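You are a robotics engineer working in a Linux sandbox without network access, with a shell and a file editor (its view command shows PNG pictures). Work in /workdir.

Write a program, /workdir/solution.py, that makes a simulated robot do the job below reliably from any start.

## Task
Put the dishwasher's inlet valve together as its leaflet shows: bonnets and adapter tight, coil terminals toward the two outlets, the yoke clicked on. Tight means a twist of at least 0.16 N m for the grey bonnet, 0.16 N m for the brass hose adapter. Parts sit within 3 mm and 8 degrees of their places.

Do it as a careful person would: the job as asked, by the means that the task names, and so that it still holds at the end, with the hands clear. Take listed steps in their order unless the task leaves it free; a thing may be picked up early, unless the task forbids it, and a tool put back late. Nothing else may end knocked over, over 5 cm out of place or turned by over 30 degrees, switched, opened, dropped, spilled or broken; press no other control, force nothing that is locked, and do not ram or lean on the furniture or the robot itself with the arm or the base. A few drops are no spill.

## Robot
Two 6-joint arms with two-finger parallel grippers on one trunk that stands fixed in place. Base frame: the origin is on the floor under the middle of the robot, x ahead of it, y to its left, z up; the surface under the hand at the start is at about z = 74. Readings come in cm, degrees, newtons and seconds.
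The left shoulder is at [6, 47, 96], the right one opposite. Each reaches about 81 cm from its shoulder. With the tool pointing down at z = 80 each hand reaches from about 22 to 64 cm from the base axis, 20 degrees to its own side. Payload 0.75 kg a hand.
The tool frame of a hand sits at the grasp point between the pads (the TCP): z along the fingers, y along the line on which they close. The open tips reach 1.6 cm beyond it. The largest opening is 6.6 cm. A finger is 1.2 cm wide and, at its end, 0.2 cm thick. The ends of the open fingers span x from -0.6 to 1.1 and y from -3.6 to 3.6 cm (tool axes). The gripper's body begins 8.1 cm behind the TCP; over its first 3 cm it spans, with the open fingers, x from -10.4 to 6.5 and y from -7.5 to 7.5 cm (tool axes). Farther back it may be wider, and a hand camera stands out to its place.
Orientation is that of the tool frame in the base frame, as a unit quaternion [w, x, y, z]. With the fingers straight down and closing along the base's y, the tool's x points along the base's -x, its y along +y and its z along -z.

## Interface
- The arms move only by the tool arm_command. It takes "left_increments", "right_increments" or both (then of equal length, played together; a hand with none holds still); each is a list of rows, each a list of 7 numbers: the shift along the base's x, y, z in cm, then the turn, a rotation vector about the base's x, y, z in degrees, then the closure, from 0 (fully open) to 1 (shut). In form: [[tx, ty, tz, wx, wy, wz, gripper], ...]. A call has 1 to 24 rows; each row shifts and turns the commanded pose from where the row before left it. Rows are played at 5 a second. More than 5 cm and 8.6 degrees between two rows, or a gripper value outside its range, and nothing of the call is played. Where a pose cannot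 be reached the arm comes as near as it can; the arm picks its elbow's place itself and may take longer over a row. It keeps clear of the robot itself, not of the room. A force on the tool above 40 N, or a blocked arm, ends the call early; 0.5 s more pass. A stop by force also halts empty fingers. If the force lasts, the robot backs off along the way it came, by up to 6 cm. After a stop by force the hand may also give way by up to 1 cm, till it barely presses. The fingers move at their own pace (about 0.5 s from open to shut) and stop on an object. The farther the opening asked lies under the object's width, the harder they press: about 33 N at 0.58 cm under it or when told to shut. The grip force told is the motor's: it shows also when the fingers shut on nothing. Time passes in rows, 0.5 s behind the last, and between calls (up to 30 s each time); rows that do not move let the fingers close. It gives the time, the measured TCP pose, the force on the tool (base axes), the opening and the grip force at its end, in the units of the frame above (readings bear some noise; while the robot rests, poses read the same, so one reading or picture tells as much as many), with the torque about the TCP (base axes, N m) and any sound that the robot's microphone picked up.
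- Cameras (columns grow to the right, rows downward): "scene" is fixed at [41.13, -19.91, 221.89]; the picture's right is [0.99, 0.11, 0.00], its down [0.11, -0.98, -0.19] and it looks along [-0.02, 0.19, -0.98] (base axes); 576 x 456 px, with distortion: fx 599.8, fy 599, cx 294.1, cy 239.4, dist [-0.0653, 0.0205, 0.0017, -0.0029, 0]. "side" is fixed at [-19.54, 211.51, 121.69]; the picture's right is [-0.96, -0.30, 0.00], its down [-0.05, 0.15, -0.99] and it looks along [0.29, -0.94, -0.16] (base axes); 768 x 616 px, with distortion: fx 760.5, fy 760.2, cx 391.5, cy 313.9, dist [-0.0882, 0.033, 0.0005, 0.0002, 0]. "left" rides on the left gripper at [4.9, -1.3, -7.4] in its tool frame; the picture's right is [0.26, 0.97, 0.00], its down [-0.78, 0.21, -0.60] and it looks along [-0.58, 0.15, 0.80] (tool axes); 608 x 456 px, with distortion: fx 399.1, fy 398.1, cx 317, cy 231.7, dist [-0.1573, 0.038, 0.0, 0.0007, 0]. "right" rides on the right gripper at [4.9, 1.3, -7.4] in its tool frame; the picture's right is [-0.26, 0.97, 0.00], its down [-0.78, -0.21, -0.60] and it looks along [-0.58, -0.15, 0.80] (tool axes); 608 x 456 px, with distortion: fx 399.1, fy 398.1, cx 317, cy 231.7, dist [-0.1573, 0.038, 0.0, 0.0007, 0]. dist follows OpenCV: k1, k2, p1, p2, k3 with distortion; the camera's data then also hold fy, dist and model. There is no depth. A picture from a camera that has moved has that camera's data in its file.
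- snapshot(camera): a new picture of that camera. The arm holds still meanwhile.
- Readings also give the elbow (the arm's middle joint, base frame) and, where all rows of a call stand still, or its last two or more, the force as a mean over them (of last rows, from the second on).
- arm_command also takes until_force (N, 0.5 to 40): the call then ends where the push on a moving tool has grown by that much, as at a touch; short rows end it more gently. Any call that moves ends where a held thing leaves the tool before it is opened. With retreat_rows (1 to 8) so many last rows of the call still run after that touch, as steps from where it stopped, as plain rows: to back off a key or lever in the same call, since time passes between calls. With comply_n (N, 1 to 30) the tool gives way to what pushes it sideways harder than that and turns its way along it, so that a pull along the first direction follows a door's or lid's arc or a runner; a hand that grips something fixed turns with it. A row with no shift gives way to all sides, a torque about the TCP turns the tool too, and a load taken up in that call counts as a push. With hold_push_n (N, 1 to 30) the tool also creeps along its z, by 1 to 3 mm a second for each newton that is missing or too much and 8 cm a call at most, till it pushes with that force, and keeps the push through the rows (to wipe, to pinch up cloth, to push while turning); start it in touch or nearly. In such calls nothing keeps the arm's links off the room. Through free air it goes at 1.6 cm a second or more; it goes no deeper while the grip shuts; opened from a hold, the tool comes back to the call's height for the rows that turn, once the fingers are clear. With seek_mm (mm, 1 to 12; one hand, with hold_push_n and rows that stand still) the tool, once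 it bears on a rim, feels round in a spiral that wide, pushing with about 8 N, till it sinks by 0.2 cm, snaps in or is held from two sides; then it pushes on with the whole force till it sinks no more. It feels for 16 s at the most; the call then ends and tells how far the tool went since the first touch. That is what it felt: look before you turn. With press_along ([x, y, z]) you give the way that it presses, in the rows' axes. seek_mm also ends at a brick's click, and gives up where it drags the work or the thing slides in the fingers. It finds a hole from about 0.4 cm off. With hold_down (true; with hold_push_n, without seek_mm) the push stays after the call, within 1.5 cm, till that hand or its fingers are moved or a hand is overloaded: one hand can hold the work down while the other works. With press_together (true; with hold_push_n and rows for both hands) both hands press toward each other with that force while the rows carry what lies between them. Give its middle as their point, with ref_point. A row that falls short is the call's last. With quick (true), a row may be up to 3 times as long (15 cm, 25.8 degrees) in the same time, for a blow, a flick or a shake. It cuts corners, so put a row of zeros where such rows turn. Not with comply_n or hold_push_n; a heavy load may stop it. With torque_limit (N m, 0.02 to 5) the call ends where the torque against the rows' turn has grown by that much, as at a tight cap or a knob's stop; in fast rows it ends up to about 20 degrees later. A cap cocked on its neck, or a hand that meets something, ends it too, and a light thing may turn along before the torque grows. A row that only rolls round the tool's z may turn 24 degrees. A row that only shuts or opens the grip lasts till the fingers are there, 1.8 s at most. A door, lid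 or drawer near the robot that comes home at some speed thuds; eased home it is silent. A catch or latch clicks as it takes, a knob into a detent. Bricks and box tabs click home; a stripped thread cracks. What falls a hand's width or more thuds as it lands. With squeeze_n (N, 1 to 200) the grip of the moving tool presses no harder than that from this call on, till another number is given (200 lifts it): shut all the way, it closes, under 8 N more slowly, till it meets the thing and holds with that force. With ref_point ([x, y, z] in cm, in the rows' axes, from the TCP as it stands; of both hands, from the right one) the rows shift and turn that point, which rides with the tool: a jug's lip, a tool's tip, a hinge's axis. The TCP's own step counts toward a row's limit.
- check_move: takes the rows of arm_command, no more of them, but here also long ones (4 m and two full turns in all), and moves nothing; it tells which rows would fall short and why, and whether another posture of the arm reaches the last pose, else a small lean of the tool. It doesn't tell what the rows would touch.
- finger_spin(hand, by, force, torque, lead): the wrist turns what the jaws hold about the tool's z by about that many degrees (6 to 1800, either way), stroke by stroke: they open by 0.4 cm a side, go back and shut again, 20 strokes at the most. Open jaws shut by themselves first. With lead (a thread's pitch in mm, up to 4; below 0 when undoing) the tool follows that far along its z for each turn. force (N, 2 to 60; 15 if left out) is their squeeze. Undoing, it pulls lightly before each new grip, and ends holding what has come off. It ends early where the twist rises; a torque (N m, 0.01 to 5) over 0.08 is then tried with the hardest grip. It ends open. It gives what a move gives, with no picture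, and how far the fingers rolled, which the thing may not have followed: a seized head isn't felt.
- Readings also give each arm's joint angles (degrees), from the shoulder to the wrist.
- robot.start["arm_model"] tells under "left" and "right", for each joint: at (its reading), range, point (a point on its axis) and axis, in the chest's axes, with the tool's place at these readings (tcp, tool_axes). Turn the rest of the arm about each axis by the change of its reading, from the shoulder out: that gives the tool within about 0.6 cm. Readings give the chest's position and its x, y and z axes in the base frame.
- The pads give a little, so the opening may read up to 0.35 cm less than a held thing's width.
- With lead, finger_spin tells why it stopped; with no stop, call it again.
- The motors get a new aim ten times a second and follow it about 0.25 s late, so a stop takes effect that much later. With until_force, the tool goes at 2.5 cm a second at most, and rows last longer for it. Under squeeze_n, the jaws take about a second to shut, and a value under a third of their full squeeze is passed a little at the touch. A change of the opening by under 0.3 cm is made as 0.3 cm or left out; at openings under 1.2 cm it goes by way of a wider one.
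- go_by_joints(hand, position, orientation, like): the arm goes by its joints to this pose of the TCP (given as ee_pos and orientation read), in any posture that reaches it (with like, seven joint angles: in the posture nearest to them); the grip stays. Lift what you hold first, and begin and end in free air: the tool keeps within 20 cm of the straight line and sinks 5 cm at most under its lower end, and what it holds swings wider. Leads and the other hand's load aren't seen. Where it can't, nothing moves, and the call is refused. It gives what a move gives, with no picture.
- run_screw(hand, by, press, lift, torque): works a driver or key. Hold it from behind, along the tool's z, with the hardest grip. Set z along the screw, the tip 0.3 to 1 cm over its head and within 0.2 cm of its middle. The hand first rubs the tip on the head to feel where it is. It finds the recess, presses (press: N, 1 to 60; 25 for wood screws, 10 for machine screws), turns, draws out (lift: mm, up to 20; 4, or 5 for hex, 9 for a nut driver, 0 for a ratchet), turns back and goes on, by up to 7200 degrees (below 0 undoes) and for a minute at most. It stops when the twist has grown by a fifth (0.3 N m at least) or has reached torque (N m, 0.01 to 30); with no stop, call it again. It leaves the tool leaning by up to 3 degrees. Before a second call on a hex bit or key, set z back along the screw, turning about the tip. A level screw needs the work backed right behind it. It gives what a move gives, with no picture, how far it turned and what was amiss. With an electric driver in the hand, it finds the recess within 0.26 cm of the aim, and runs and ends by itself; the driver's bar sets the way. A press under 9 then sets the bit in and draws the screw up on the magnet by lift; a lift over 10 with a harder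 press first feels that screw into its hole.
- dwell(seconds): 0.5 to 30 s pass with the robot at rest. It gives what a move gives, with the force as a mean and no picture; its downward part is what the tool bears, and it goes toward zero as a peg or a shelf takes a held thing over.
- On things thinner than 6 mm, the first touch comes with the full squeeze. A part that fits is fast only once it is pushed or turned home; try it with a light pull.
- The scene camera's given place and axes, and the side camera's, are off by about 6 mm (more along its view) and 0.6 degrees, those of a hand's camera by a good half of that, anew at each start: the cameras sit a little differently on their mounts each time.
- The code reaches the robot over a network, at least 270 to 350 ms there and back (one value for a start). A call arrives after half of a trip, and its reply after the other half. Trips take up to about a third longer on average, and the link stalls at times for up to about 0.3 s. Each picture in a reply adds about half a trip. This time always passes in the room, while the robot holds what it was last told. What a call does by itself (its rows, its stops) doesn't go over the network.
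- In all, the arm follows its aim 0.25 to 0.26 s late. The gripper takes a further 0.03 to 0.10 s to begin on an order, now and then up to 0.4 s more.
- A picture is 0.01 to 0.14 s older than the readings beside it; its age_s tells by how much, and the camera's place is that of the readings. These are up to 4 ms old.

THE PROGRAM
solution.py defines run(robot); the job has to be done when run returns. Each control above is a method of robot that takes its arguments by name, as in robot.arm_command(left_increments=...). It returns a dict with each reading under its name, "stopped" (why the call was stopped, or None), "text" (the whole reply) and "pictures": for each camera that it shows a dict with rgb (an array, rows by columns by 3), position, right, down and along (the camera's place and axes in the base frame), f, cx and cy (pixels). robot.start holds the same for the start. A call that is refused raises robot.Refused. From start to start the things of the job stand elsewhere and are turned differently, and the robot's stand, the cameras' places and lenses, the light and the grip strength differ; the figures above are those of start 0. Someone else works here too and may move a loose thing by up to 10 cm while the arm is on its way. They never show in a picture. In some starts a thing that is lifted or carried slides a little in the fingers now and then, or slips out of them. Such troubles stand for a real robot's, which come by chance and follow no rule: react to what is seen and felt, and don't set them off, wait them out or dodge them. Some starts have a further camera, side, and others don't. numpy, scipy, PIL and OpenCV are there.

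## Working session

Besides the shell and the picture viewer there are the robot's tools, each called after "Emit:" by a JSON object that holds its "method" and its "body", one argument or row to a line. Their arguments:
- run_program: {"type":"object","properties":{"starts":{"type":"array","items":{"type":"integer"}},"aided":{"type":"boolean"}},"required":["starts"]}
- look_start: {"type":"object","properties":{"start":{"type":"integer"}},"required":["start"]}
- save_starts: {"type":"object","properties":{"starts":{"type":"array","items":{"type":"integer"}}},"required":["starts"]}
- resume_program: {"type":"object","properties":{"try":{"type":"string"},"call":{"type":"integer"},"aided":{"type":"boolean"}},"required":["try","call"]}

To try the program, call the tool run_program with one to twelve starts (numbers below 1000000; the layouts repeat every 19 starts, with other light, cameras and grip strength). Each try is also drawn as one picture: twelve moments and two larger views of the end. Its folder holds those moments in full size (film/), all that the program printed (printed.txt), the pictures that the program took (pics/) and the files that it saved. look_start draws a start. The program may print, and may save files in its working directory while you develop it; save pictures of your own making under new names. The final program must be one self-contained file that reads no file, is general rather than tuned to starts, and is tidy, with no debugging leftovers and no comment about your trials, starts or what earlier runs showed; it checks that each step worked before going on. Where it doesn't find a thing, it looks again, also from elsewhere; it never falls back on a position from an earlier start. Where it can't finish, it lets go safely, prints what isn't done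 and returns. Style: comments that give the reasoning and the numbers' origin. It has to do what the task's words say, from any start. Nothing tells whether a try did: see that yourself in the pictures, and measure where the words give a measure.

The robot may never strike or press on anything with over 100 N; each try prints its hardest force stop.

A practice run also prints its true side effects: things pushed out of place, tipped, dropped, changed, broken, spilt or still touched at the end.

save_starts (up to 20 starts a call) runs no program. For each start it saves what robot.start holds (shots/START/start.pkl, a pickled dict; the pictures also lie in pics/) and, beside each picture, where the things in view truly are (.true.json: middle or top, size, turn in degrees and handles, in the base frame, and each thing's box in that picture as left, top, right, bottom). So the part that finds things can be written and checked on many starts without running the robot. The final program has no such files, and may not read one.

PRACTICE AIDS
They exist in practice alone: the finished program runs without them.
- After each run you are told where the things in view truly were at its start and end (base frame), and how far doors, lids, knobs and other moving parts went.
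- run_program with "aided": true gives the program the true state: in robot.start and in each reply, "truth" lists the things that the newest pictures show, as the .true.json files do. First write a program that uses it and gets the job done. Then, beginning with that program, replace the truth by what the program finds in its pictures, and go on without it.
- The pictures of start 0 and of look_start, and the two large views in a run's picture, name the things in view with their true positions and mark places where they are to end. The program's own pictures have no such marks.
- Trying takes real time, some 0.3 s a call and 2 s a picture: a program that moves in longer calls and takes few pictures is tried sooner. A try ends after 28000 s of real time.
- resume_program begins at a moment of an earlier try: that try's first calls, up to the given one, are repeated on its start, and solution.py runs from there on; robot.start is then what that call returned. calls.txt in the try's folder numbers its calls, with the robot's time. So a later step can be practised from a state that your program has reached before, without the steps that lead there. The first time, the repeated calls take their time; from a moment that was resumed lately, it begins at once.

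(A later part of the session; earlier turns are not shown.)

```bash
cd /workdir; cat src/j_job.py
```

```text
# ----------------------------------------------------------------------------
# Handling parts
# ----------------------------------------------------------------------------
PITCH = 0.2   # of both threads
TWIST = 0.22  # N m: the 0.16 that is asked for, and twice the scatter of the torque reading


def likeliest_centre(struck):
    """Where a seat is likeliest to be, from where it is seen, once a part has struck its rim at some places.

    The pictures are good to about 0.6 mm, and a part finds its way in from about 0.8 mm off.
    """
    spots = np.mgrid[-10:11, -10:11].reshape(2, -1).T * 0.02
    odds = np.exp(-np.sum(spots ** 2, 1) / (2 * 0.06 ** 2))
    for place in struck:
        odds *= 1 - np.exp(-(np.linalg.norm(spots - place, axis=1) / 0.08) ** 4)
    return spots[odds.argmax()]


class Hands:
    """The single motions of the job."""

    def __init__(self, bench, planner):
        self.bench, self.body, self.planner = bench, bench.body, planner

    def descend(self, arm, goal, gate, tolerance, *focus, spare=0.0):
        """Takes aim `gate` cm over the pose that `goal` gives, checks by eye, and comes down to it in one stroke.

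        If it feels nothing there, it goes on by `spare` cm. Returns how far over the pose it ends.
        """
        for attempt in range(6):
            if apply(goal(), HAND_POINTS)[:, 2].min() < TABLE:
                raise Trouble(f"the {arm.name} hand would come down on the table")
            arm.aim(shift(z=gate) @ goal(), tolerance * (1 + attempt / 5))
            self.bench.look(arm, *focus)
            miss = arm.miss(shift(z=gate) @ goal())
            if norm(miss[:2]) < tolerance * (1.5 + attempt / 4) and abs(miss[2]) < 0.3:
                break
        arm.stroke(gate - miss[2])
        # The elbow's friction may hold the hand some millimetres short; a touch reads 5 N or more.
        if (short := spare - arm.miss(goal())[2]) > 0.2 and arm.force[2] < 4.5:
            arm.bear_down(min(short, 1.0))
        return -arm.miss(goal())[2]

    def gate(self, tool, width, held=None):
        """The least height over a pose at which a hand that is still a little off touches nothing."""
        points = hand_points(round(float(width), 1))
        if held is not None:
            points = np.r_[points, apply(held.local, held.kind.points[::3])]
        points = apply(tool, points)
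        clear = (height for height in np.arange(0.8, 5, 0.4) if self.bench.gap(points + height * Z, [held]) > 0.7)
        return next(clear, 5)

    def grip(self, arm, part, grasp, width, squeeze):
        """Closes the fingers on a part, with the tool at `grasp` in the part's frame."""
        focus = [self.body, part] if part.parent is self.body else [part]

        def goal():
            return shift(z=0.1) @ part.pose @ grasp  # the arm settles by 1 mm as the fingers shut

        self.bench.park(busy=arm)
        gate = self.gate(goal(), width)
        self.bench.travel(arm, shift(z=gate + STROKE) @ goal())
        arm.open(width + GAP)
        self.bench.look(arm, *focus)
        if self.descend(arm, goal, gate, 0.1, *focus) > 0.4:
            raise Trouble(f"the fingers didn't get down to the {part.kind.name}")
        if norm((arm.pose - goal())[:3, 3]) > 0.2:
            arm.aim(goal(), 0.1)
        arm.shut(squeeze)
        if not -0.45 < arm.width - width < 0.25:
            part.lost = True
            raise Trouble(f"the fingers didn't close squarely on the {part.kind.name}")

    def take(self, arm, part, grasp, width):
        self.grip(arm, part, grasp, width, part.kind.squeeze)
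        if part.kind.round:
            # A round part's own turn is arbitrary: from here on its y runs across the fingers, as in the grasps.
            spin = turn((heading(grasp[:3, 1] if abs(grasp[2, 1]) < 0.5 else grasp[:3, 0]) - 90) * Z)
            part.local, grasp = part.local @ spin, inv(spin) @ grasp
        arm.sounds = ""
        part.attach(arm.tool)
        part.loosen((0.06, 0.3, 0.05, 2, 1, 2))
        arm.held = part
        self.centre_in_hand(arm, part, apply(grasp, PAD))

    def centre_in_hand(self, arm, part, point):
        """The pads have centred the part between them and squared it up."""
        closing = part.local[1, :3]
        axis = np.round(closing) if abs(closing).max() > 0.9 else closing
        squared = pose(rotation=swing(part.local[:3, :3] @ axis, Y))
        pivot = apply(part.local, point)
        centred = pose(pivot * (1, 0, 1)) @ squared @ pose(-pivot) @ part.local
        information = np.zeros((6, 6))
        information[:3, :3] = np.outer(axis, axis) / 0.02 ** 2
        information[3:, 3:] = (np.eye(3) - np.outer(axis, axis)) / 0.7 ** 2
        self.bench.belief.update(part, arm.tool, centred, information)

    def let_go(self, arm):
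        """Opens the fingers a little and draws them up. What they held stays where it is."""
        width = min(arm.width + GAP, WIDEST)
        for _ in range(5):
            arm.open(width)
            if arm.width > width - GAP / 2:
                break
            # Fingertips that went down into a bore jam as they open, and would lift the valve by its wall.
            arm.shut(DIAPHRAGM.squeeze)
            arm.lift(0.25)
            self.body.loosen(self.body.rest_sigma(0.5, self.body.local))
        if arm.held:
            arm.held.attach(None)
        arm.held = None
        arm.lift(4.0)

    def set_down(self, arm):
        """Puts the held part on the table, in the handiest place and stance that its grasp allows."""
        part, width = arm.held, arm.width + 0.1
        hold = (arm, part, inv(part.local), width, *self.planner.spots(part))
        _, stance, rest = self.planner.place_option(*hold)
        if stance is None:
            part.lost = True  # there is no telling how it will come to rest
            _, stance, rest = self.planner.place_option(*hold, as_held=True)
        if stance is None:
            raise NoWay(f"there is no room for the {part.kind.name}")

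        def goal():
            return shift(z=-0.05) @ stance @ inv(part.local)

        gate = self.gate(goal(), width, part)
        self.bench.travel(arm, shift(z=gate + STROKE) @ goal())
        self.bench.look(arm, part)
        try:
            self.descend(arm, goal, gate, 0.2, part)
        except Touch:
            part.lost = True  # it hangs lower than it seemed, and is on the table already
        moved = (part.pose - stance)[:2, 3]
        self.let_go(arm)
        self.planner.reserved = self.planner.reserved[:0]
        if not part.lost:
            part.put(shift(*moved) @ rest, 0.4 + 0.04 * angle_between(stance[:3, 2], rest[:3, 2]))
            self.bench.face(arm, part.middle)
            self.bench.look(arm, part)

    def put_down_here(self, arm):
        """Lowers the held part till it touches what is under it, and lets it go."""
        height = apply(arm.held.pose, arm.held.kind.points)[:, 2].min() - TABLE
        arm.play([np.r_[0, 0, -0.4, 0, 0, 0]] * (int(height / 0.4) + 1), until_force=10)
        self.let_go(arm)

    def slide_body(self, arm, handle, grasp, width, place):
        self.grip(arm, handle, grasp, width, 200)
        hold = inv(self.body.pose) @ arm.pose
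        # A hair's lift keeps the arm's sag from pressing the body onto the table.
        arm.slide(shift(z=0.2) @ place @ hold, 0.5)
        place = arm.pose @ inv(hold)
        self.body.put(shift(*place[:2, 3], TABLE) @ turn(heading(place[:3, 0]) * Z), 1.0)
        self.let_go(arm)
        self.bench.face(arm, self.body.middle, 22)
        self.bench.look(arm, self.body)

    def insert(self, arm, seat, spin):
        """Brings the held part into its seat, down to where it can be let go or screwed."""
        part, body, screws, struck = arm.held, self.body, seat.kind.screws, []

        def tool_at(height):
            return body.pose @ shift(*(seat.at + likeliest_centre(struck)), height) @ spin @ inv(part.local)

        self.bench.travel(arm, tool_at(seat.gates[0] + STROKE))
        self.bench.look(arm, body, part)
        for gate, end in zip(seat.gates, seat.gates[1:]):
            if self.descend(arm, lambda: tool_at(end), gate - end, 0.1, body, part) > 1:
                part.loosen(part.slack())
                raise Trouble(f"the {part.kind.name} didn't pass over what is in its seat")
        # The seats leave half a millimetre of room, which is also the arm's scatter, so a stroke may end on the rim.
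        # Pressed and turned there, a part would get cocked: it has to be down on its thread first.
        end = seat.free - 0.2 if screws else seat.free
        while len(struck) < 4:
            self.descend(arm, lambda: tool_at(end), seat.gates[-1] - end, 0.04, body, part, spare=0 if screws else 0.4)
            if screws:
                self.bench.look(arm, part)  # once the thread has caught it, lifting it would lift the body too
            place = (inv(body.pose) @ part.pose)[:3, 3]
            if place[2] < seat.mouth - 0.13:
                return
            struck.append(place[:2] - seat.at)
            # A part that strikes a rim may shove the body, or shift between the fingers.
            body.loosen(body.rest_sigma(0.05, body.local))
            part.loosen(part.slack())
            arm.slide(shift(z=STROKE) @ tool_at(seat.gates[-1]))
            self.bench.look(arm, body, part)
        raise Trouble(f"the {part.kind.name} didn't enter its seat")

    def roll(self, arm, seat, idle, pull):
        """Turns the gripped part as far as the hand can roll, or till it is tight. Returns the twist reached.

        Pressing down lets friction on the mat hold the body against the twist, up to about 0.3 N m; beyond that
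        the body turns along, which spares the thread. `idle` gathers the torques read while the thread runs
        free, which are mostly the wrist's own friction.
        """
        twists = []
        while (room := JOINT_HIGH[5] - 10 - arm.joints[5]) > 8 and len(twists) < 5:
            axis, start = joint_frames(arm.shoulder, arm.joints)[-1][:3, 2], arm.joints[5]
            # The last turn before the seat goes in short calls, so that the body isn't swung far.
            free_run = 0 if twists else (seat.free - seat.home) / PITCH * 360 - 70 - seat.turned
            count = int(np.clip(min(room, free_run) / 4, 2, 21))
            rows = [np.r_[pull / 3, 0, 0, 0]] * 3 + [np.r_[0, 0, 0, 4 * axis]] * count
            stopped = arm.play(rows, hold_push_n=seat.kind.screws[2], torque_limit=0.12 if count > 2 else 0.5)
            reading, pull = float(arm.torque @ -axis), 0 * pull
            twist = reading - np.median(idle or [0.12])
            seat.turned += arm.joints[5] - start
            if twist > TWIST and twists:
                return twist
            if stopped or twist > 0.08:
                twists.append(twist)
            else:
                twists.clear()
                idle.append(reading)
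        return np.mean(twists[-3:]) if len(twists) > 3 else 0.0

    def screw_grasp(self, arm, part):
        """The grasp on the roll axis, with the hand rolled as far back as it goes."""
        height, width, _ = part.kind.screws
        upright = pose(apply(part.pose, (0, 0, height))) @ DOWN @ shift(0, 0, 0.6 - TIP)
        back = JOINT_LOW[5] + 10 - arm.tool.joints_for(upright)[5]
        return inv(part.pose) @ upright @ turn(back * Z), width

    def screw(self, seat):
        arm, part, idle = self.planner.worker, seat.part, []
        # The press bends the arm outward by about 4 mm at each stroke, and the body would creep away with it.
        station = part.middle - 0.4 * toward(heading(part.middle - arm.shoulder))
        for _ in range(9):  # five or six strokes should do
            if arm.closure < 1:
                self.grip(arm, part, *self.screw_grasp(arm, part), 200)
            else:
                arm.shut(200)
            turned, pull = seat.turned, (station - part.middle) * (1, 1, 0)
            twist = self.roll(arm, seat, idle, unit(pull) * min(norm(pull), 1.0))
            sunk = min(PITCH * (seat.turned - turned) / 360, part.local[2, 3] - seat.home)
            part.local = shift(z=-sunk) @ part.local
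            part.loosen((0, 0, 0.05, 0, 0, 0))
            self.body.loosen(np.multiply((0.25, 0.25, 0, 0, 0, 1.5), 3 if twist else 1), part.middle)
            self.let_go(arm)
            self.bench.look(arm, self.body, part)
            if twist > 0.2 and part.local[2, 3] < seat.home + 0.25:
                return
        seat.part = None  # it runs beside its thread, so it is taken off and fitted anew
        raise Trouble(f"the {part.kind.name} doesn't get tight")

    def click(self, seat):
        """Presses the yoke down, harder and harder, till its catches click."""
        arm = self.planner.worker
        if arm.closure < 1:
            _, arm, *hold = self.planner.direct([seat.part], seat)
            self.grip(arm, *hold, 200)

        def clicked():
            return "snap" in arm.sounds or "click" in arm.sounds

        for press in (12, 21, 30):
            if not clicked():
                arm.play([np.zeros(6)] * 12, hold_push_n=press, press_along=[0, 0, -1])
        if not clicked():
            arm.play([np.r_[0, 0, -0.15, 0, 0, 0]] * 20, until_force=38)
        self.let_go(arm)
        self.body.loosen((0.25, 0.25, 0, 0, 0, 1.5))
        self.bench.look(arm, self.body, seat.part)
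        if not clicked():
            raise Trouble("the yoke didn't click")
```

```bash
cd /workdir; cat src/k_run.py
```

```text
# ----------------------------------------------------------------------------
# The job: one action at a time, each chosen by how things stand
# ----------------------------------------------------------------------------
# The job is given up after so many setbacks in one step, or after so many seconds (it takes about 3000).
PATIENCE, TIME_LIMIT = 12, 7500


class Job:
    def __init__(self, bench):
        self.bench, self.body = bench, bench.body
        self.finder, self.planner = Finder(bench), Planner(bench)
        self.hands = Hands(bench, self.planner)
        self.steps = leaflet_steps()
        self.fewest_undone = len(self.steps)
        self.missing = set()  # lost things that were searched for in vain
        self.attempts = 0     # to insert the held part from its present grasp

    @property
    def undone(self):
        return [seat for seat in self.steps if not seat.done]

    def advance(self, seat):
        bench = self.bench
        loose = [thing for thing in bench.things if not any(other.part is thing for other in self.steps)]
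        spares = [thing for thing in loose if thing.kind is seat.kind]
        strays = [thing for thing in loose if thing.parent is self.body and not thing.lost]
        lost = [thing for thing in bench.things if thing.lost and thing not in self.missing]
        if self.body.lost:
            self.relocate(self.body, seat)
        elif bench.carrier:
            self.deliver(bench.carrier, seat)
        elif lost:
            self.relocate(lost[0], seat)
        elif strays:
            self.fetch(strays, self.planner.next_grasp(strays, seat))
        elif not self.planner.body_is_handy:
            self.move_body()
        elif seat.part:
            self.finish(seat)
        elif all(part.lost for part in spares):
            self.missing -= set(spares)
            self.planner.setbacks += PATIENCE / 4  # three searches of the whole table are enough
            raise Trouble(f"the {seat.kind.name} is nowhere to be seen")
        else:
            spares = [part for part in spares if not part.lost]
            self.fetch(spares, self.planner.next_grasp(spares, seat))

    def fetch(self, parts, choice):
        """Takes up what the planner has chosen for the sake of some parts."""
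        cost, *hold = choice
        if cost == np.inf:
            parts[0].lost = True  # it may lie otherwise than it seemed
            raise NoWay(f"no hand can take the {parts[0].kind.name}")
        self.attempts = 0
        self.hands.take(*hold)
        hold[0].lift(2.0)

    def deliver(self, arm, seat):
        """Puts the held part into its seat, or else down."""
        part, spin = arm.held, None
        part.lost = self.bench.check(Shot(arm), part) is False
        if part.kind is seat.kind and not (seat.part or part.lost) and self.attempts < 2 and self.planner.body_is_handy:
            spin = self.planner.fit_option(arm, seat, part, inv(part.local), arm.width + 0.1)[1]
        if spin is None:
            self.planner.setbacks += 0.3
            return self.hands.set_down(arm)
        self.attempts += 1
        self.hands.insert(arm, seat, spin)
        plumb = angle_between(arm.pose[:3, 2], -Z) < 4 and norm((arm.pose - part.pose)[:2, 3]) < 0.45
        if plumb and arm is self.planner.worker and (seat.kind.screws or seat.kind is YOKE):
            arm.held = None
            seat.take_in(part, self.body)
            return self.finish(seat)
        self.hands.let_go(arm)
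        seat.take_in(part, self.body)
        self.bench.look(arm, self.body, part)

    def finish(self, seat):
        """Makes a part fast in its seat, or makes sure that it sits there well; if it doesn't, it is fitted anew."""
        part = seat.part
        if seat.kind.screws:
            self.hands.screw(seat)
        elif seat.kind is YOKE:
            self.hands.click(seat)
        elif not (part.seen and seat.holds(part.local)):
            if not self.inspect(part):
                part.lost = True
                raise Trouble(f"the {seat.kind.name} isn't in its seat")
            if not seat.holds(part.local):
                seat.part = None
                raise Trouble(f"the {seat.kind.name} doesn't sit well")
        seat.done = True
        if len(self.undone) < self.fewest_undone:
            self.fewest_undone, self.planner.setbacks = len(self.undone), 0

    def inspect(self, part):
        """Looks at a part in the valve from two new sides. False if it is missed and never seen."""
        found = []
        for _ in range(2):
            shot = self.finder.shoot(part.middle, 18)
            self.bench.check(shot, self.body)
            found.append(self.bench.check(shot, part))
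        return True in found or False not in found

    def relocate(self, thing, next_seat):
        """Looks for a lost thing, first in its seat if it has been fitted."""
        own = next((seat for seat in self.steps if seat.part is thing), None)
        seat, by_valve = own or next_seat, self.bench.by_valve(thing)
        if own and self.inspect(thing):
            thing.lost = False
            return
        if self.finder.search(thing, seat):
            if own:
                seat.part, seat.done = None, False
            if thing.parent is self.body and thing.kind is seat.kind and not seat.part and seat.holds(thing.local):
                seat.take_in(thing, self.body)
        elif own:
            thing.lost, thing.seen = False, True  # it is nowhere else, so it was the light that hid it
            return
        elif thing is self.body:
            raise Trouble("the valve body is nowhere to be seen")
        else:
            self.missing.add(thing)
        if by_valve:
            self.doubt_loose_seats()

    def doubt_loose_seats(self):
        """A part that falls on the valve may knock others out of their seats, so these have to be seen again."""
        for number, seat in enumerate(self.steps):
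            capped = any(cap.part and cap.kind.screws and cap.at == seat.at for cap in self.steps[number:])
            if seat.done and not capped:
                seat.done = seat.part.seen = False

    def move_body(self):
        """Slides the body to where a hand can screw on it, or first takes a part out of its way."""
        handle = next((seat.part for seat in self.steps if seat.kind is ADAPTER and seat.part), self.body)
        arm, grasp, width, path, in_the_way = self.planner.body_move(handle)
        if in_the_way:
            self.planner.reserved = path
            self.fetch(in_the_way, self.planner.relay(in_the_way, self.planner.setbacks >= 1))
        else:
            self.hands.slide_body(arm, handle, grasp, width, path[-1])
            self.planner.setbacks += 0.3

    def recover(self):
        """Gets the hands clear of whatever they were at; a held part stays in the fingers."""
        for arm in self.bench.arms.values():
            if not arm.held and arm.closure == 1:
                arm.open(arm.width + GAP)
            if self.bench.clearance(arm.pose, arm.width, arm.held) < 2.5:
                arm.lift(4.0)

    def leave(self):
        """Empties the hands, if need be on the spot, and takes them away."""
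        for put_down in (self.hands.set_down, self.hands.set_down, self.hands.put_down_here):
            if arm := self.bench.carrier:
                attempt(arm.robot, lambda: put_down(arm))
        self.bench.park()


def attempt(robot, action):
    """Runs an action. True if it went as planned; otherwise what went wrong is printed."""
    try:
        action()
    except (Trouble, robot.Refused) as trouble:
        print(f"Setback: {trouble}.")
        return False
    return True


def surveyed_bench(robot):
    """The bench with its things found, or None. A survey that doesn't hold together is begun afresh."""
    for _ in range(3):
        bench = Bench(robot)
        if attempt(robot, Finder(bench).survey):
            return bench
        attempt(robot, bench.park)
    return None


def run(robot):
    bench = surveyed_bench(robot)
    if bench is None:
        print("Not done: nothing is assembled, as the valve body and its leaflet weren't made out.")
        return
    job = Job(bench)
    while job.undone and job.planner.setbacks < PATIENCE and bench.clock < TIME_LIMIT:
        if not attempt(robot, lambda: job.advance(job.undone[0])):
            job.planner.setbacks += 1
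            attempt(robot, job.recover)
    attempt(robot, job.leave)
    if job.undone:
        print("Not done:", ", ".join(seat.kind.name for seat in job.undone))
    else:
        print("The valve is put together.")
```

```bash
cd /workdir; cat src/e_parts.py src/g_bench.py
```

```text
# ----------------------------------------------------------------------------
# The parts, as measured in calibrated hand-camera pictures. A part's frame has
# its origin under its middle and z up as it stands in the valve. The body's
# origin lies between the two seats, with the outlets toward -y.
# ----------------------------------------------------------------------------
INLET, SEATS = (0.0, 5.4), ((-3.0, 0.0), (3.0, 0.0))
LEAFLET_WIDTH = 42.0
PLATE_TOP, SEAT_FLOOR, SEAT_RIM, INLET_RIM = 0.3, 2.83, 3.4, 5.0


def body_shape():
    s = Shape()
    s.block((-6.2, -2.6, 0), (6.2, 7.4, PLATE_TOP))
    s.frame((-6.2, -2.6), (6.2, 7.4), PLATE_TOP)
    s.block((-3, -1.07, 0), (3, 1.07, 1.86))
    s.block((-0.97, 0, 0), (0.97, 5.4, 1.87))
    for side, seat in zip((-1, 1), SEATS):
        for y in (-1.4, 6.0):
            s.ring(0.275, PLATE_TOP, shift(5.2 * side, y))
        s.line((-3, 1.07 * side, 1.86), (3, 1.07 * side, 1.86), weight=0.5)
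        s.line((0.97 * side, 1.07, 1.87), (0.97 * side, 5.4, 1.87), weight=0.5)
        at = shift(*seat)
        s.lathe([(1.79, PLATE_TOP, 1), (1.79, 2.2, 0), (1.6, SEAT_FLOOR, 0)], at=at)
        s.tube(1.28, 1.6, SEAT_FLOOR - 0.1, SEAT_RIM, at)
        s.wall(1.72, 2.5, 1.72, 3.3, at)
        s.ring(1.6, SEAT_RIM, at)
        s.ring(1.28, SEAT_RIM, at)
        s.ring(0.385, SEAT_FLOOR, at, weight=2)
        s.lathe([(0.6, 1.8, 0), (0.6, 3.4, 0), (0.55, 4.4, 0), (0.5, 4.71, 1)], at=at @ shift(z=1.23) @ turn(90 * X))
    at = shift(*INLET)
    s.lathe([(1.44, PLATE_TOP, 1), (1.44, 2.5, 0)], at=at)
    s.tube(1.01, 1.26, 2.4, INLET_RIM, at)
    s.wall(1.33, 3.8, 1.33, 4.9, at)
    s.ring(1.26, INLET_RIM, at)
    s.ring(1.01, INLET_RIM, at)
    return s.done()


def restrictor_shape():
    s = Shape(0.15)
    s.lathe([(0.95, 0.08, 1), (0.95, 1.21, 1)])
    s.ring(0.235, 1.31, weight=2)
    return s.done()


def strainer_shape():
    s = Shape(0.15)
    s.lathe([(0.96, 0.08, 1), (0.96, 2.0, 1)])
    s.ring(0.735, 2.0)
    return s.done()


def adapter_shape():
    s = Shape(0.2)
    s.lathe([(1.72, 0.1, 1), (1.72, 2.13, 0.5)], bore=1.36)
    s.lathe([(1.55, 1.9, 0), (1.55, 2.15, 0), (1.55, 2.5, 1), (0.69, 2.9, 0), (0.69, 3.85, 0.5)])
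    s.ring(0.55, 3.85)
    s.ring(1.36, 0.0)
    return s.done()


def diaphragm_shape():
    s = Shape(0.15)
    s.lathe([(1.2, 0.1, 0), (1.2, 0.15, 1), (1.2, 0.2, 0)])
    s.tube(0, 1.1, 0, 0.3)
    s.tube(0, 0.94, 0, 0.6)
    s.lathe([(0.945, 0.4, 1), (0.945, 1.6, 1)], bore=0.66)
    s.ring(0.66, 1.6)
    return s.done()


def plunger_shape():
    s = Shape(0.15)
    # The polished wall mirrors the table and often fades into it; the spring on top always glints.
    for radius, z0, z1, wall, rims in ((0.595, 0.08, 3.15, 0.3, (0.3, 0.1)), (0.33, 3.2, 3.92, 1.5, (0, 2))):
        s.tube(0, radius, z0, z1)
        s.wall(radius, z0, radius, z1, weight=wall)
        for z, weight in zip((z0, z1), rims):
            s.ring(radius, z, weight=weight)
    return s.done()


def bonnet_shape():
    s = Shape(0.2)
    s.lathe([(2.115, 0.05, 1), (2.115, 1.95, 1)], bore=1.73)
    s.ring(1.73, 0.0)
    s.tube(0.7, 2.115, 1.3, 1.95)
    s.lathe([(0.945, 2.0, 0.3), (0.945, 5.9, 1)])
    return s.done()


def coil_shape():
    s = Shape(0.2)
    s.box((-1.82, -1.82, 0), (1.82, 1.82, 3), corner=0.16)
    s.box((-1.11, -2.34, 1.3), (1.11, -1.7, 2.6), 0.5, 0.16)
    for side in (-1, 1):
        s.ring(1.035, 1.5 + 1.5 * side)
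        # The terminals count most: but for them, a coil looks the same from the front and the back.
        x = 0.58 * side
        s.block((x - 0.04, -3.3, 1.69), (x + 0.04, -2.3, 2.29))
        s.line((x, -3.3, 1.69), (x, -3.3, 2.29), weight=5)
        for z in (1.69, 2.29):
            s.line((x, -2.5, z), (x, -3.3, z), weight=2.5)
        for y in (-1.1, 1.1):
            s.line((1.81 * side, y, 0.1), (1.81 * side, y, 2.9))
    return s.done()


def yoke_shape():
    s = Shape(0.2)
    s.box((-4.72, -1.5, 0), (4.72, 1.5, 0.78), corner=0.05)
    s.box((-1.09, -0.97, 0.78), (1.09, 0.97, 1.95), 0.5, 0.15, foot=False)
    for seat in SEATS:
        s.ring(1.02, 0.78, shift(*seat))
        s.ring(1.02, 0.0, shift(*seat))
    return s.done()


def block_shape():
    s = Shape(0.3)
    s.box((-4.03, -1.82, 0), (4.03, 1.82, 1.62), corner=0.1)
    for x in (-2.2, 2.2):
        s.ring(0.68, 1.62, shift(x))
    return s.done()


def leaflet_shape(width):
    """The leaflet on its stand, from the middle of its foot line; it leans back along x."""
    s = Shape()
    s.frustum((-0.5, 20, -width / 2, width / 2, 0), (13, 15, -width / 2, width / 2, 27))
    return s.done()


# Ranges of hue, saturation and brightness, wide enough for the cameras' colour casts and for shade.
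GREY = ((-30, 330), (0, 0.33), (0.3, 9))
COLOURS = {"diaphragm": ((-12, 15), (0.45, 1), (0, 9)), "orange coil": ((16, 33), (0.55, 1), (0, 9)),
           "plunger block": ((22, 39), (0.22, 0.68), (0.3, 9)), "adapter": ((33, 50), (0.62, 1), (0, 9)),
           "strainer": ((35, 58), (0.38, 1), (0, 9)), "restrictor": ((100, 150), (0.28, 1), (0, 9)),
           "blue coil": ((200, 235), (0.38, 1), (0, 9)), "yoke": ((-30, 330), (0, 0.45), (0, 0.62))}


class Kind:
    """A kind of part.

    grips: where the fingers may take it, as (point, closing axis or None for any radius, width); the first
    is the one for fitting it. pinches: the same as a last resort, to get it out of a corner.
    rests: how else than upright it can lie, as (rotation vector, moves to right it).
    turns: how many turns about z look alike. lean: the tilt from which it safely rocks back upright when let go
    (half of what tips it). squeeze: newtons, light for thin plastic and rubber. screws: the height and the width
    of the grip for screwing it, and the newtons to press it with. slant: how far from its axis the fingers may point
    as they fit it. sunk: how deep it sits in a bore in which the fingertips couldn't open.
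    least_support: the share of its outline that shows even in poor light.
    """

    def __init__(self, name, shape, grips=(), pinches=(), rests=(), turns=1, lean=0, squeeze=25, screws=None, slant=45,
                 sunk=0.0, least_support=0.38):
        self.name, self.shape, self.grips, self.pinches = name, shape, grips, pinches
        self.colour, self.slant, self.sunk = COLOURS.get(name, GREY), 0 if screws else slant, sunk
        self.lean, self.squeeze, self.screws, self.least_support = lean, squeeze, screws, least_support
        self.round = turns > 2
        self.spins = np.array([turn(360 / turns * k * Z) for k in range(turns)])
        self.points = shape.creases[:, :3]
        self.middle = (self.points.min(0) + self.points.max(0)) / 2
        self.size = np.linalg.norm(self.points, axis=1).max()
        self.radius = np.linalg.norm(self.points - self.middle, axis=1).max()
        self.rests = [(self.standing(turn(vector)), moves) for vector, moves in [(0 * Z, 0), *rests]]

    def next_up(self, moves):
        """The part's own direction that should point up after the next of so many moves."""
        return next(rest[2, :3] for rest, left in self.rests if left == moves - 1)

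    def standing(self, tilt):
        """The part at a tilt, with its middle over the origin and its lowest point at z = 0."""
        tilted = tilt @ pose(-self.middle)
        return shift(z=-min(apply(tilted, self.points)[:, 2].min(), tilted[2, 3])) @ tilted


def round_kind(name, shape, grips, pinches, rests, **traits):
    return Kind(name, shape, [((0, 0, z), None, width) for z, width in grips], pinches,
                [(tilt * Y, 1 + (tilt == 180)) for tilt in rests], 24, **traits)


def by_wall(bore, radius, z):
    return (0, (bore + radius) / 2, z), Y, radius - bore


def by_ends(height, x=0.0, y=0.0):
    return (x, y, height / 2), Z, height


def coil_kind(name):
    # At the edge of the reach the hand must point away from the shoulder; it may then have to take two corners.
    pinches = [*(((0, 0, 2.0), toward(angle), 5.0) for angle in (45, 135)),
               by_ends(3.0, 1.3), by_ends(3.0, -1.3), by_ends(3.0, y=-1.3), ((0, -2.1, 1.95), X, 2.22),
               *(((0, y, z), X, 3.62) for y in (-1.2, 1.2) for z in (0.6, 2.4)),
               *(((x, 0, 1.5), Y, 3.62) for x in (-1.6, 1.6))]
    return Kind(name, coil_shape(), [((0, 0, 2.0), X, 3.62), by_ends(3.0, y=1.2)], pinches,
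                [(-90 * X, 1), (180 * X, 2), (90 * Y, 2), (-90 * Y, 2)], lean=15)


BODY = Kind("valve body", body_shape(), [((*INLET, 4.0), toward(a), 2.66) for a in (90, 45, 135, 0)], squeeze=200)
RESTRICTOR = round_kind("restrictor", restrictor_shape(), [(1.1, 1.9), (0.65, 1.9)], [by_ends(1.3)], (90, 180),
                        lean=20, squeeze=12, slant=30)
STRAINER = round_kind("strainer", strainer_shape(), [(1.55, 1.92), (1.0, 1.92)], [by_ends(2.0, 0.5)], (90, 180),
                      lean=15, squeeze=12)
ADAPTER = round_kind("adapter", adapter_shape(), [(1.4, 3.44)],
                     [((0, 0, 3.4), Y, 1.38), by_wall(1.36, 1.72, 0.4), ((0, 0, 0.6), Y, 3.44)], (90,),
                     lean=15, screws=(1.5, 3.44, 12))
DIAPHRAGM = round_kind("diaphragm", diaphragm_shape(), [(1.2, 1.89), (0.15, 2.4)], [by_ends(1.6, 0.5)], (100, 180),
                       lean=20, squeeze=12, sunk=SEAT_RIM - SEAT_FLOOR)
PLUNGER = round_kind("plunger", plunger_shape(), [(2.4, 1.19), (1.6, 1.19)],
                     [((0, 0, 0.6), Y, 1.19), ((0, 0, 3.0), Y, 1.19)], (90,), squeeze=15, least_support=0.27)
BONNET = round_kind("bonnet", bonnet_shape(), [(4.3, 1.91), (3.3, 1.91), (1.1, 4.26)],
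                    [by_wall(1.73, 2.115, 0.4), ((0, 0, 5.4), Y, 1.91)], (107,), lean=20, screws=(2.65, 1.91, 15))
BLUE_COIL, ORANGE_COIL = coil_kind("blue coil"), coil_kind("orange coil")
YOKE = Kind("yoke", yoke_shape(),
            [((0, 0, 1.5), Y, 1.94), ((0, 0, 1.5), X, 2.18), ((0, 0, 0.39), Y, 3.0), by_ends(0.78, 3.0, 0.9)],
            [((4.0, 0, 0.39), Y, 3.0), by_ends(0.78, 3.0, -0.9)],
            [(180 * X, 2), (90 * Y, 1), (90 * X, 1), (114 * X, 1)], 2, 15)
BLOCK = Kind("plunger block", block_shape(), turns=2)


class Seat:
    """A part's place in the valve. Heights are those of the part's underside over the table.

    gates: the heights just above each edge that it has to pass, where the hand takes aim. mouth: the last of
    these edges. free: where it is let go, or where its thread begins. home: where it ends.
    """

    def __init__(self, kind, at, gates, mouth, free, home):
        self.kind, self.at, self.gates, self.mouth, self.free, self.home = kind, at, gates, mouth, free, home
        self.part, self.turned, self.done = None, 0.0, False

    def take_in(self, part, body):
        """Declares a part that has just been let go to be in this seat."""
        self.part, self.turned = part, 0.0
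        part.lodge(body, shift(*self.at, self.free if self.kind.screws else self.home))

    def holds(self, place):
        """Whether a part at a place in the body is in this seat, well within the 3 mm and 8 degrees allowed.

        What is still to be screwed or pressed home need only be past the mouth.
        """
        top = self.mouth - 0.13 if self.kind.screws or self.kind is YOKE else self.home + 0.3
        askew = np.abs(wrap(heading(place[:3, 0]), 360 / len(self.kind.spins))) * (not self.kind.round)
        return (norm(place[:2, 3] - self.at) < 0.25 and place[2, 3] < top
                and angle_between(place[:3, 2], Z) < 6 and askew < 5)


def leaflet_steps():
    """The steps in the leaflet's order. Seen from the outlets, it has the blue coil on the left."""
    return [Seat(RESTRICTOR, INLET, [5.55], INLET_RIM, 4.55, 2.6),
            Seat(STRAINER, INLET, [5.55], INLET_RIM, 4.15, 3.9),
            Seat(ADAPTER, INLET, [6.45], INLET_RIM, 4.8, 4.0),
            *(Seat(DIAPHRAGM, at, [3.95], SEAT_RIM, 2.9, 2.8) for at in SEATS),
            *(Seat(PLUNGER, at, [4.95], 4.15, 3.65, 3.6) for at in SEATS),
            *(Seat(BONNET, at, [8.15, 5.8], 3.5, 3.2, 2.6) for at in SEATS),
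            *(Seat(kind, at, [9.2], 8.6, 4.75, 4.6) for kind, at in zip((BLUE_COIL, ORANGE_COIL), SEATS)),
            Seat(YOKE, (0.0, 0.0), [9.2], 8.6, 7.7, 7.6)]


# ----------------------------------------------------------------------------
# What stands on the bench, and keeping track of it
# ----------------------------------------------------------------------------
TABLE = 74.0
PLATFORM = (18.5, 84.5)  # x of its front and z of its top, each with the arm's own margin of 1.3 cm
DOWN = turn(180 * Y)
LEAFLET_NEAREST = 54.0   # x; it stands behind the parts, at the edge of the reach
ANY_LEAFLET = (leaflet_shape(200), shift(LEAFLET_NEAREST, 0, TABLE))


class Thing(Link):
    def __init__(self, belief, kind):
        super().__init__(belief, None, shift(40, 5, TABLE), np.zeros(6))
        self.kind, self.shape = kind, kind.shape
        self.lost, self.seen = True, False
        self.haunts = []  # poses from which it had to be moved, as it couldn't be fitted from there

    def put(self, place, doubt):
        """Declares the thing to be resting on the table, within about `doubt` cm of a place."""
        self.reset(None, place, self.rest_sigma(doubt, place))
        self.lost = False

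    def lodge(self, body, place):
        """Declares the thing to be in or on the valve, at a place in the body's frame."""
        self.parent, self.lost, self.seen = body, False, False
        self.reset(body, place, self.slack())

    def rest_sigma(self, doubt, place):
        spins = not self.kind.round or abs(place[2, 2]) < 0.9
        level = (0.01, 0.1, 0.1) if self.kind is BODY else (0.025, 0.4, 0.4)
        return np.array([doubt, doubt, *level, min(doubt * 40 / self.kind.size, 8) if spins else 0.1])

    def slack(self):
        """How it is apt to stray unnoticed, in its parent's axes: in the hand, in the valve or on the table."""
        if isinstance(self.parent, Tool):
            return np.array([0.06, 0.01, 0.1, 0.5, 2.5, 0.5])
        if self.parent:
            return np.array([0.04, 0.04, 0.1, 1, 1, 0.1 if self.kind.round else 2])
        return self.rest_sigma(0.1, self.local)

    @property
    def pivot(self):
        return PAD if isinstance(self.parent, Tool) else apply(self.local, self.kind.middle)

    @property
    def middle(self):
        return apply(self.pose, self.kind.middle)


class Shot:
    """A picture with the readings that go with it, so that it can be used again once the arm is known better."""

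    def __init__(self, arm):
        self.arm, self.picture = arm, arm.snapshot()
        self.joints, self.width = arm.joints, arm.width

    def chain(self):
        """The camera's chain as it stood then; with this, a shot can serve the filter as a reference."""
        tool = self.arm.tool
        now, tool.joints = tool.joints, self.joints
        result = self.arm.camera.chain()
        tool.joints = now
        return result

    @property
    def camera(self):
        return self.arm.tool.frames(self.joints)[-1] @ self.arm.camera.local

    def pixels(self, points):
        return self.picture.project(apply(inv(self.camera), points))

    def on_level(self, pixel, z):
        camera = self.camera
        ray = camera[:3, :3] @ self.picture.rays(pixel)
        return camera[:3, 3] + ray * (z - camera[2, 3]) / ray[2]

    def in_front(self, solids):
        """The fingers and other solids (shape, place), in the camera's frame."""
        back = inv(self.camera)
        return [(finger_shape(round(self.width, 1)), inv(self.arm.camera.local))] + [
            (shape, back @ place) for shape, place in solids]

    def faces(self, points):
        """Which points are near enough, and seen steeply enough, for things there to be made out."""
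        camera = self.camera
        rays = points - camera[:3, 3]
        distance = np.linalg.norm(rays, axis=-1)
        return (distance < 45) & (-rays[..., 2] > 0.6 * distance) & (rays @ camera[:3, 2] > 0.6 * distance)

    def sees(self, points, solids=(), margin=3):
        """Which points are in the picture and not hidden."""
        local = apply(inv(self.camera), points)
        seen = (local[..., 2] > 1) & self.picture.inside(self.picture.project(local), margin)
        for shape, place in self.in_front(solids):
            seen[seen] = ~shape.hides(inv(place)[:3, 3], apply(inv(place), local[seen]))
        return seen


class Bench:
    def __init__(self, robot):
        self.belief = Belief()
        self.arms = {name: Arm(robot, name, self.belief) for name in SHOULDERS}
        # In the order of searching: what is plain to see comes first and is then masked.
        self.things = [Thing(self.belief, kind) for kind in (
            BODY, ORANGE_COIL, BLUE_COIL, ADAPTER, STRAINER, RESTRICTOR, DIAPHRAGM, DIAPHRAGM, BLOCK, YOKE,
            BONNET, BONNET, PLUNGER, PLUNGER)]
        self.body = self.things[0]
        self.leaflets = []  # (shape, place)

    @property
    def present(self):
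        return [thing for thing in self.things if not thing.lost and not (thing.parent is self.body and self.body.lost)]

    @property
    def clock(self):
        return max(arm.reply["t"] for arm in self.arms.values())

    @property
    def carrier(self):
        return next((arm for arm in self.arms.values() if arm.held), None)

    def nearest_arm(self, point):
        return min(self.arms.values(), key=lambda arm: norm(arm.shoulder - point))

    def by_valve(self, thing):
        return norm((thing.middle - self.body.middle)[:2]) < 10

    def solids(self, thing=None):
        """Shapes and places of all that may hide a thing."""
        return [(other.shape, other.pose) for other in self.present if other is not thing]

    def measure(self, shot, thing, slack):
        """Matches a thing near its expected place, allowing it to have strayed by `slack` (sigmas in its parent)."""
        place = self.belief.relation(thing, shot)[0]
        cov = 2 * self.belief.spread(thing, shot) + thing.in_own_axes(slack) + reading_noise(place)
        return match(shot.picture, thing.shape, place, cov, shot.in_front(self.solids(thing)))

    def check(self, shot, thing):
        """Corrects a thing's place by a picture. True if it is there, False if it isn't, None if it can't be told."""
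        slack = strayed = thing.slack()
        expected = self.belief.relation(thing, shot)[0]
        seen = self.measure(shot, thing, slack)
        if seen.in_view < 0.2:
            return None
        # What is in the hand can't be mistaken for anything else, so it is sought farther afield.
        for factor in (5, 14) if thing is shot.arm.held else (5,):
            if seen.support < 0.62:
                wider = self.measure(shot, thing, factor * slack)
                # Among many places one may fit by chance, so a long jump takes stronger evidence.
                if wider.support > seen.support + (0.12 if norm((wider.place - expected)[:3, 3]) < 0.85 else 0.25):
                    seen, strayed = wider, 0.6 * factor * slack
        # In the valve, the rims around a seat lend support even to a part that isn't there.
        if seen.support < (0.42 if thing.parent is self.body else thing.kind.least_support):
            return None if seen.in_view < 0.45 else False
        if self.belief.surprise(thing, shot, seen.place, seen.information) > 3.5:
            thing.loosen(2 * strayed)
        self.belief.update(thing, shot, seen.place, seen.information)
        thing.seen = True
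        return True

    def expect(self, shot, *focus):
        """Corrects the places of some things by a picture; each has to be about where it should."""
        for thing in focus:
            if not thing.lost and self.check(shot, thing) is False:
                thing.lost = True
                raise Trouble(f"the {thing.kind.name} isn't where it should be")

    def look(self, arm, *focus):
        self.expect(Shot(arm), *focus)

    def frontier(self, points):
        """How far each point is from the robot's own platform and from the leaflets, or from where they may stand."""
        platform = np.linalg.norm((points[:, ::2] - PLATFORM).clip(min=0), axis=1)
        return np.min([platform, *(shape.distance(apply(inv(place), points))
                                   for shape, place in self.leaflets or [ANY_LEAFLET])], 0)

    def gap(self, points, ignore=()):
        """The least distance of some points from the leaflet and the things."""
        least = self.frontier(points).min()
        for thing in self.present:
            if thing not in ignore:
                local = apply(inv(thing.pose), points)
                local = local[np.linalg.norm(local, axis=1) < thing.kind.size + 3]
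                if len(local):
                    least = min(least, thing.shape.distance(local).min())
        return least

    def clearance(self, tool, width, held=None):
        """The least distance of a hand, and of what it holds, from the table, the leaflet and the things."""
        points = hand_points(round(float(width), 1))
        if held is not None:
            points = np.r_[points, apply(held.local, held.kind.points[::3])]
        points = apply(tool, points)
        return min(points[:, 2].min() - TABLE, self.gap(points, [held]))

    def route(self, arm, goal):
        """Corners of a path, in joint angles, over whatever stands between a hand and a pose; None if there is none."""
        start, last = arm.pose, arm.tool.joints_for(goal)
        if joint_room(last) < 0:
            return None
        ends = [(tool[:3, 3], self.clearance(tool, arm.width, arm.held)) for tool in (start, goal)]
        for rise, inward in ((0, 0), (1.5, 0), (3, 0), (5, 0), (5, 2), (8, 0), (8, 3), (12, 4), (17, 6), (12, 12)):
            # Drawing the hand in keeps it within reach and off the leaflet.
            over = [pose(rise * Z - inward * toward(heading(tool[:3, 3] - arm.shoulder))) @ tool
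                    for tool in (start, goal)]
            corners = [arm.joints, *np.clip(arm.tool.joints_for(np.array(over)), JOINT_LOW, JOINT_HIGH), last]
            tools = (arm.tool.frames(joints)[-1] for joints in arm.paced(corners, 1.5))
            # 2 cm covers the sag of the arm; near its ends a path needn't be clearer than they are.
            if all(self.clearance(tool, arm.width, arm.held)
                   >= min(2.0, *(gap - 0.2 + 0.3 * norm(tool[:2, 3] - end[:2]) for end, gap in ends))
                   for tool in tools):
                return corners
        return None

    def travel(self, arm, goal):
        corners = self.route(arm, goal)
        if corners is None:
            raise NoWay(f"the {arm.name} arm has no clear way")
        arm.follow(arm.paced(corners, 2.2 if arm.held else 3.2))
        # What the arm's model misses changes with its posture.
        arm.tool.base.loosen((0.01, 0.01, 0.01, 0.02, 0.02, 0.02))

    def face(self, arm, point, distance=18.0, earlier=()):
        """Takes a hand's camera to where it looks down on a point, if it can from another side than `earlier`.

        Returns the direction in which the camera then stands from the point.
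        """
        spot = apply(arm.camera.local, distance * unit((0, -0.2, 1)))  # in the picture, just above the fingers
        outward = pose(point) @ turn(heading(point - arm.shoulder) * Z)
        tools = np.array([outward @ turn(-tilt * Y) @ DOWN @ turn(roll * Z) @ pose(-spot)
                          for tilt in (-15, 0, 15, 30, 45) for roll in range(0, 360, 30)])
        joints = arm.tool.joints_for(tools)
        sides = ((tools @ arm.camera.local)[:, :3, 3] - point) / distance
        # A slanting view shows a thing's height as well as its place.
        costs = 0.1 * np.abs(joints - arm.joints).sum(1) + 200 * np.abs(sides[:, 2] - sides[:, 2].clip(0.8, 0.9))
        costs += sum(100 * (0.7 - np.linalg.norm(sides - side, axis=1)).clip(min=0) for side in earlier)
        width = arm.width if arm.held else WIDEST
        for index, in cheapest(np.where(joint_room(joints) > 3, costs, np.inf)):
            if self.clearance(tools[index], width, arm.held) > 2 and self.route(arm, tools[index]):
                self.travel(arm, tools[index])
                if arm.closure and not arm.held:
                    arm.open(width)
                return sides[index]
        raise NoWay(f"the {arm.name} hand has nowhere to look from")

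    def park(self, busy=None):
        """Sends the arms, but for a busy one, to their own sides."""
        for arm in self.arms.values():
            if arm is not busy and norm((arm.pose - parking(arm))[:3, 3]) > 6:
                self.travel(arm, parking(arm))


def parking(arm):
    return pose(arm.shoulder * (0, 1.07, 0) + (32, 0, 102)) @ DOWN
```

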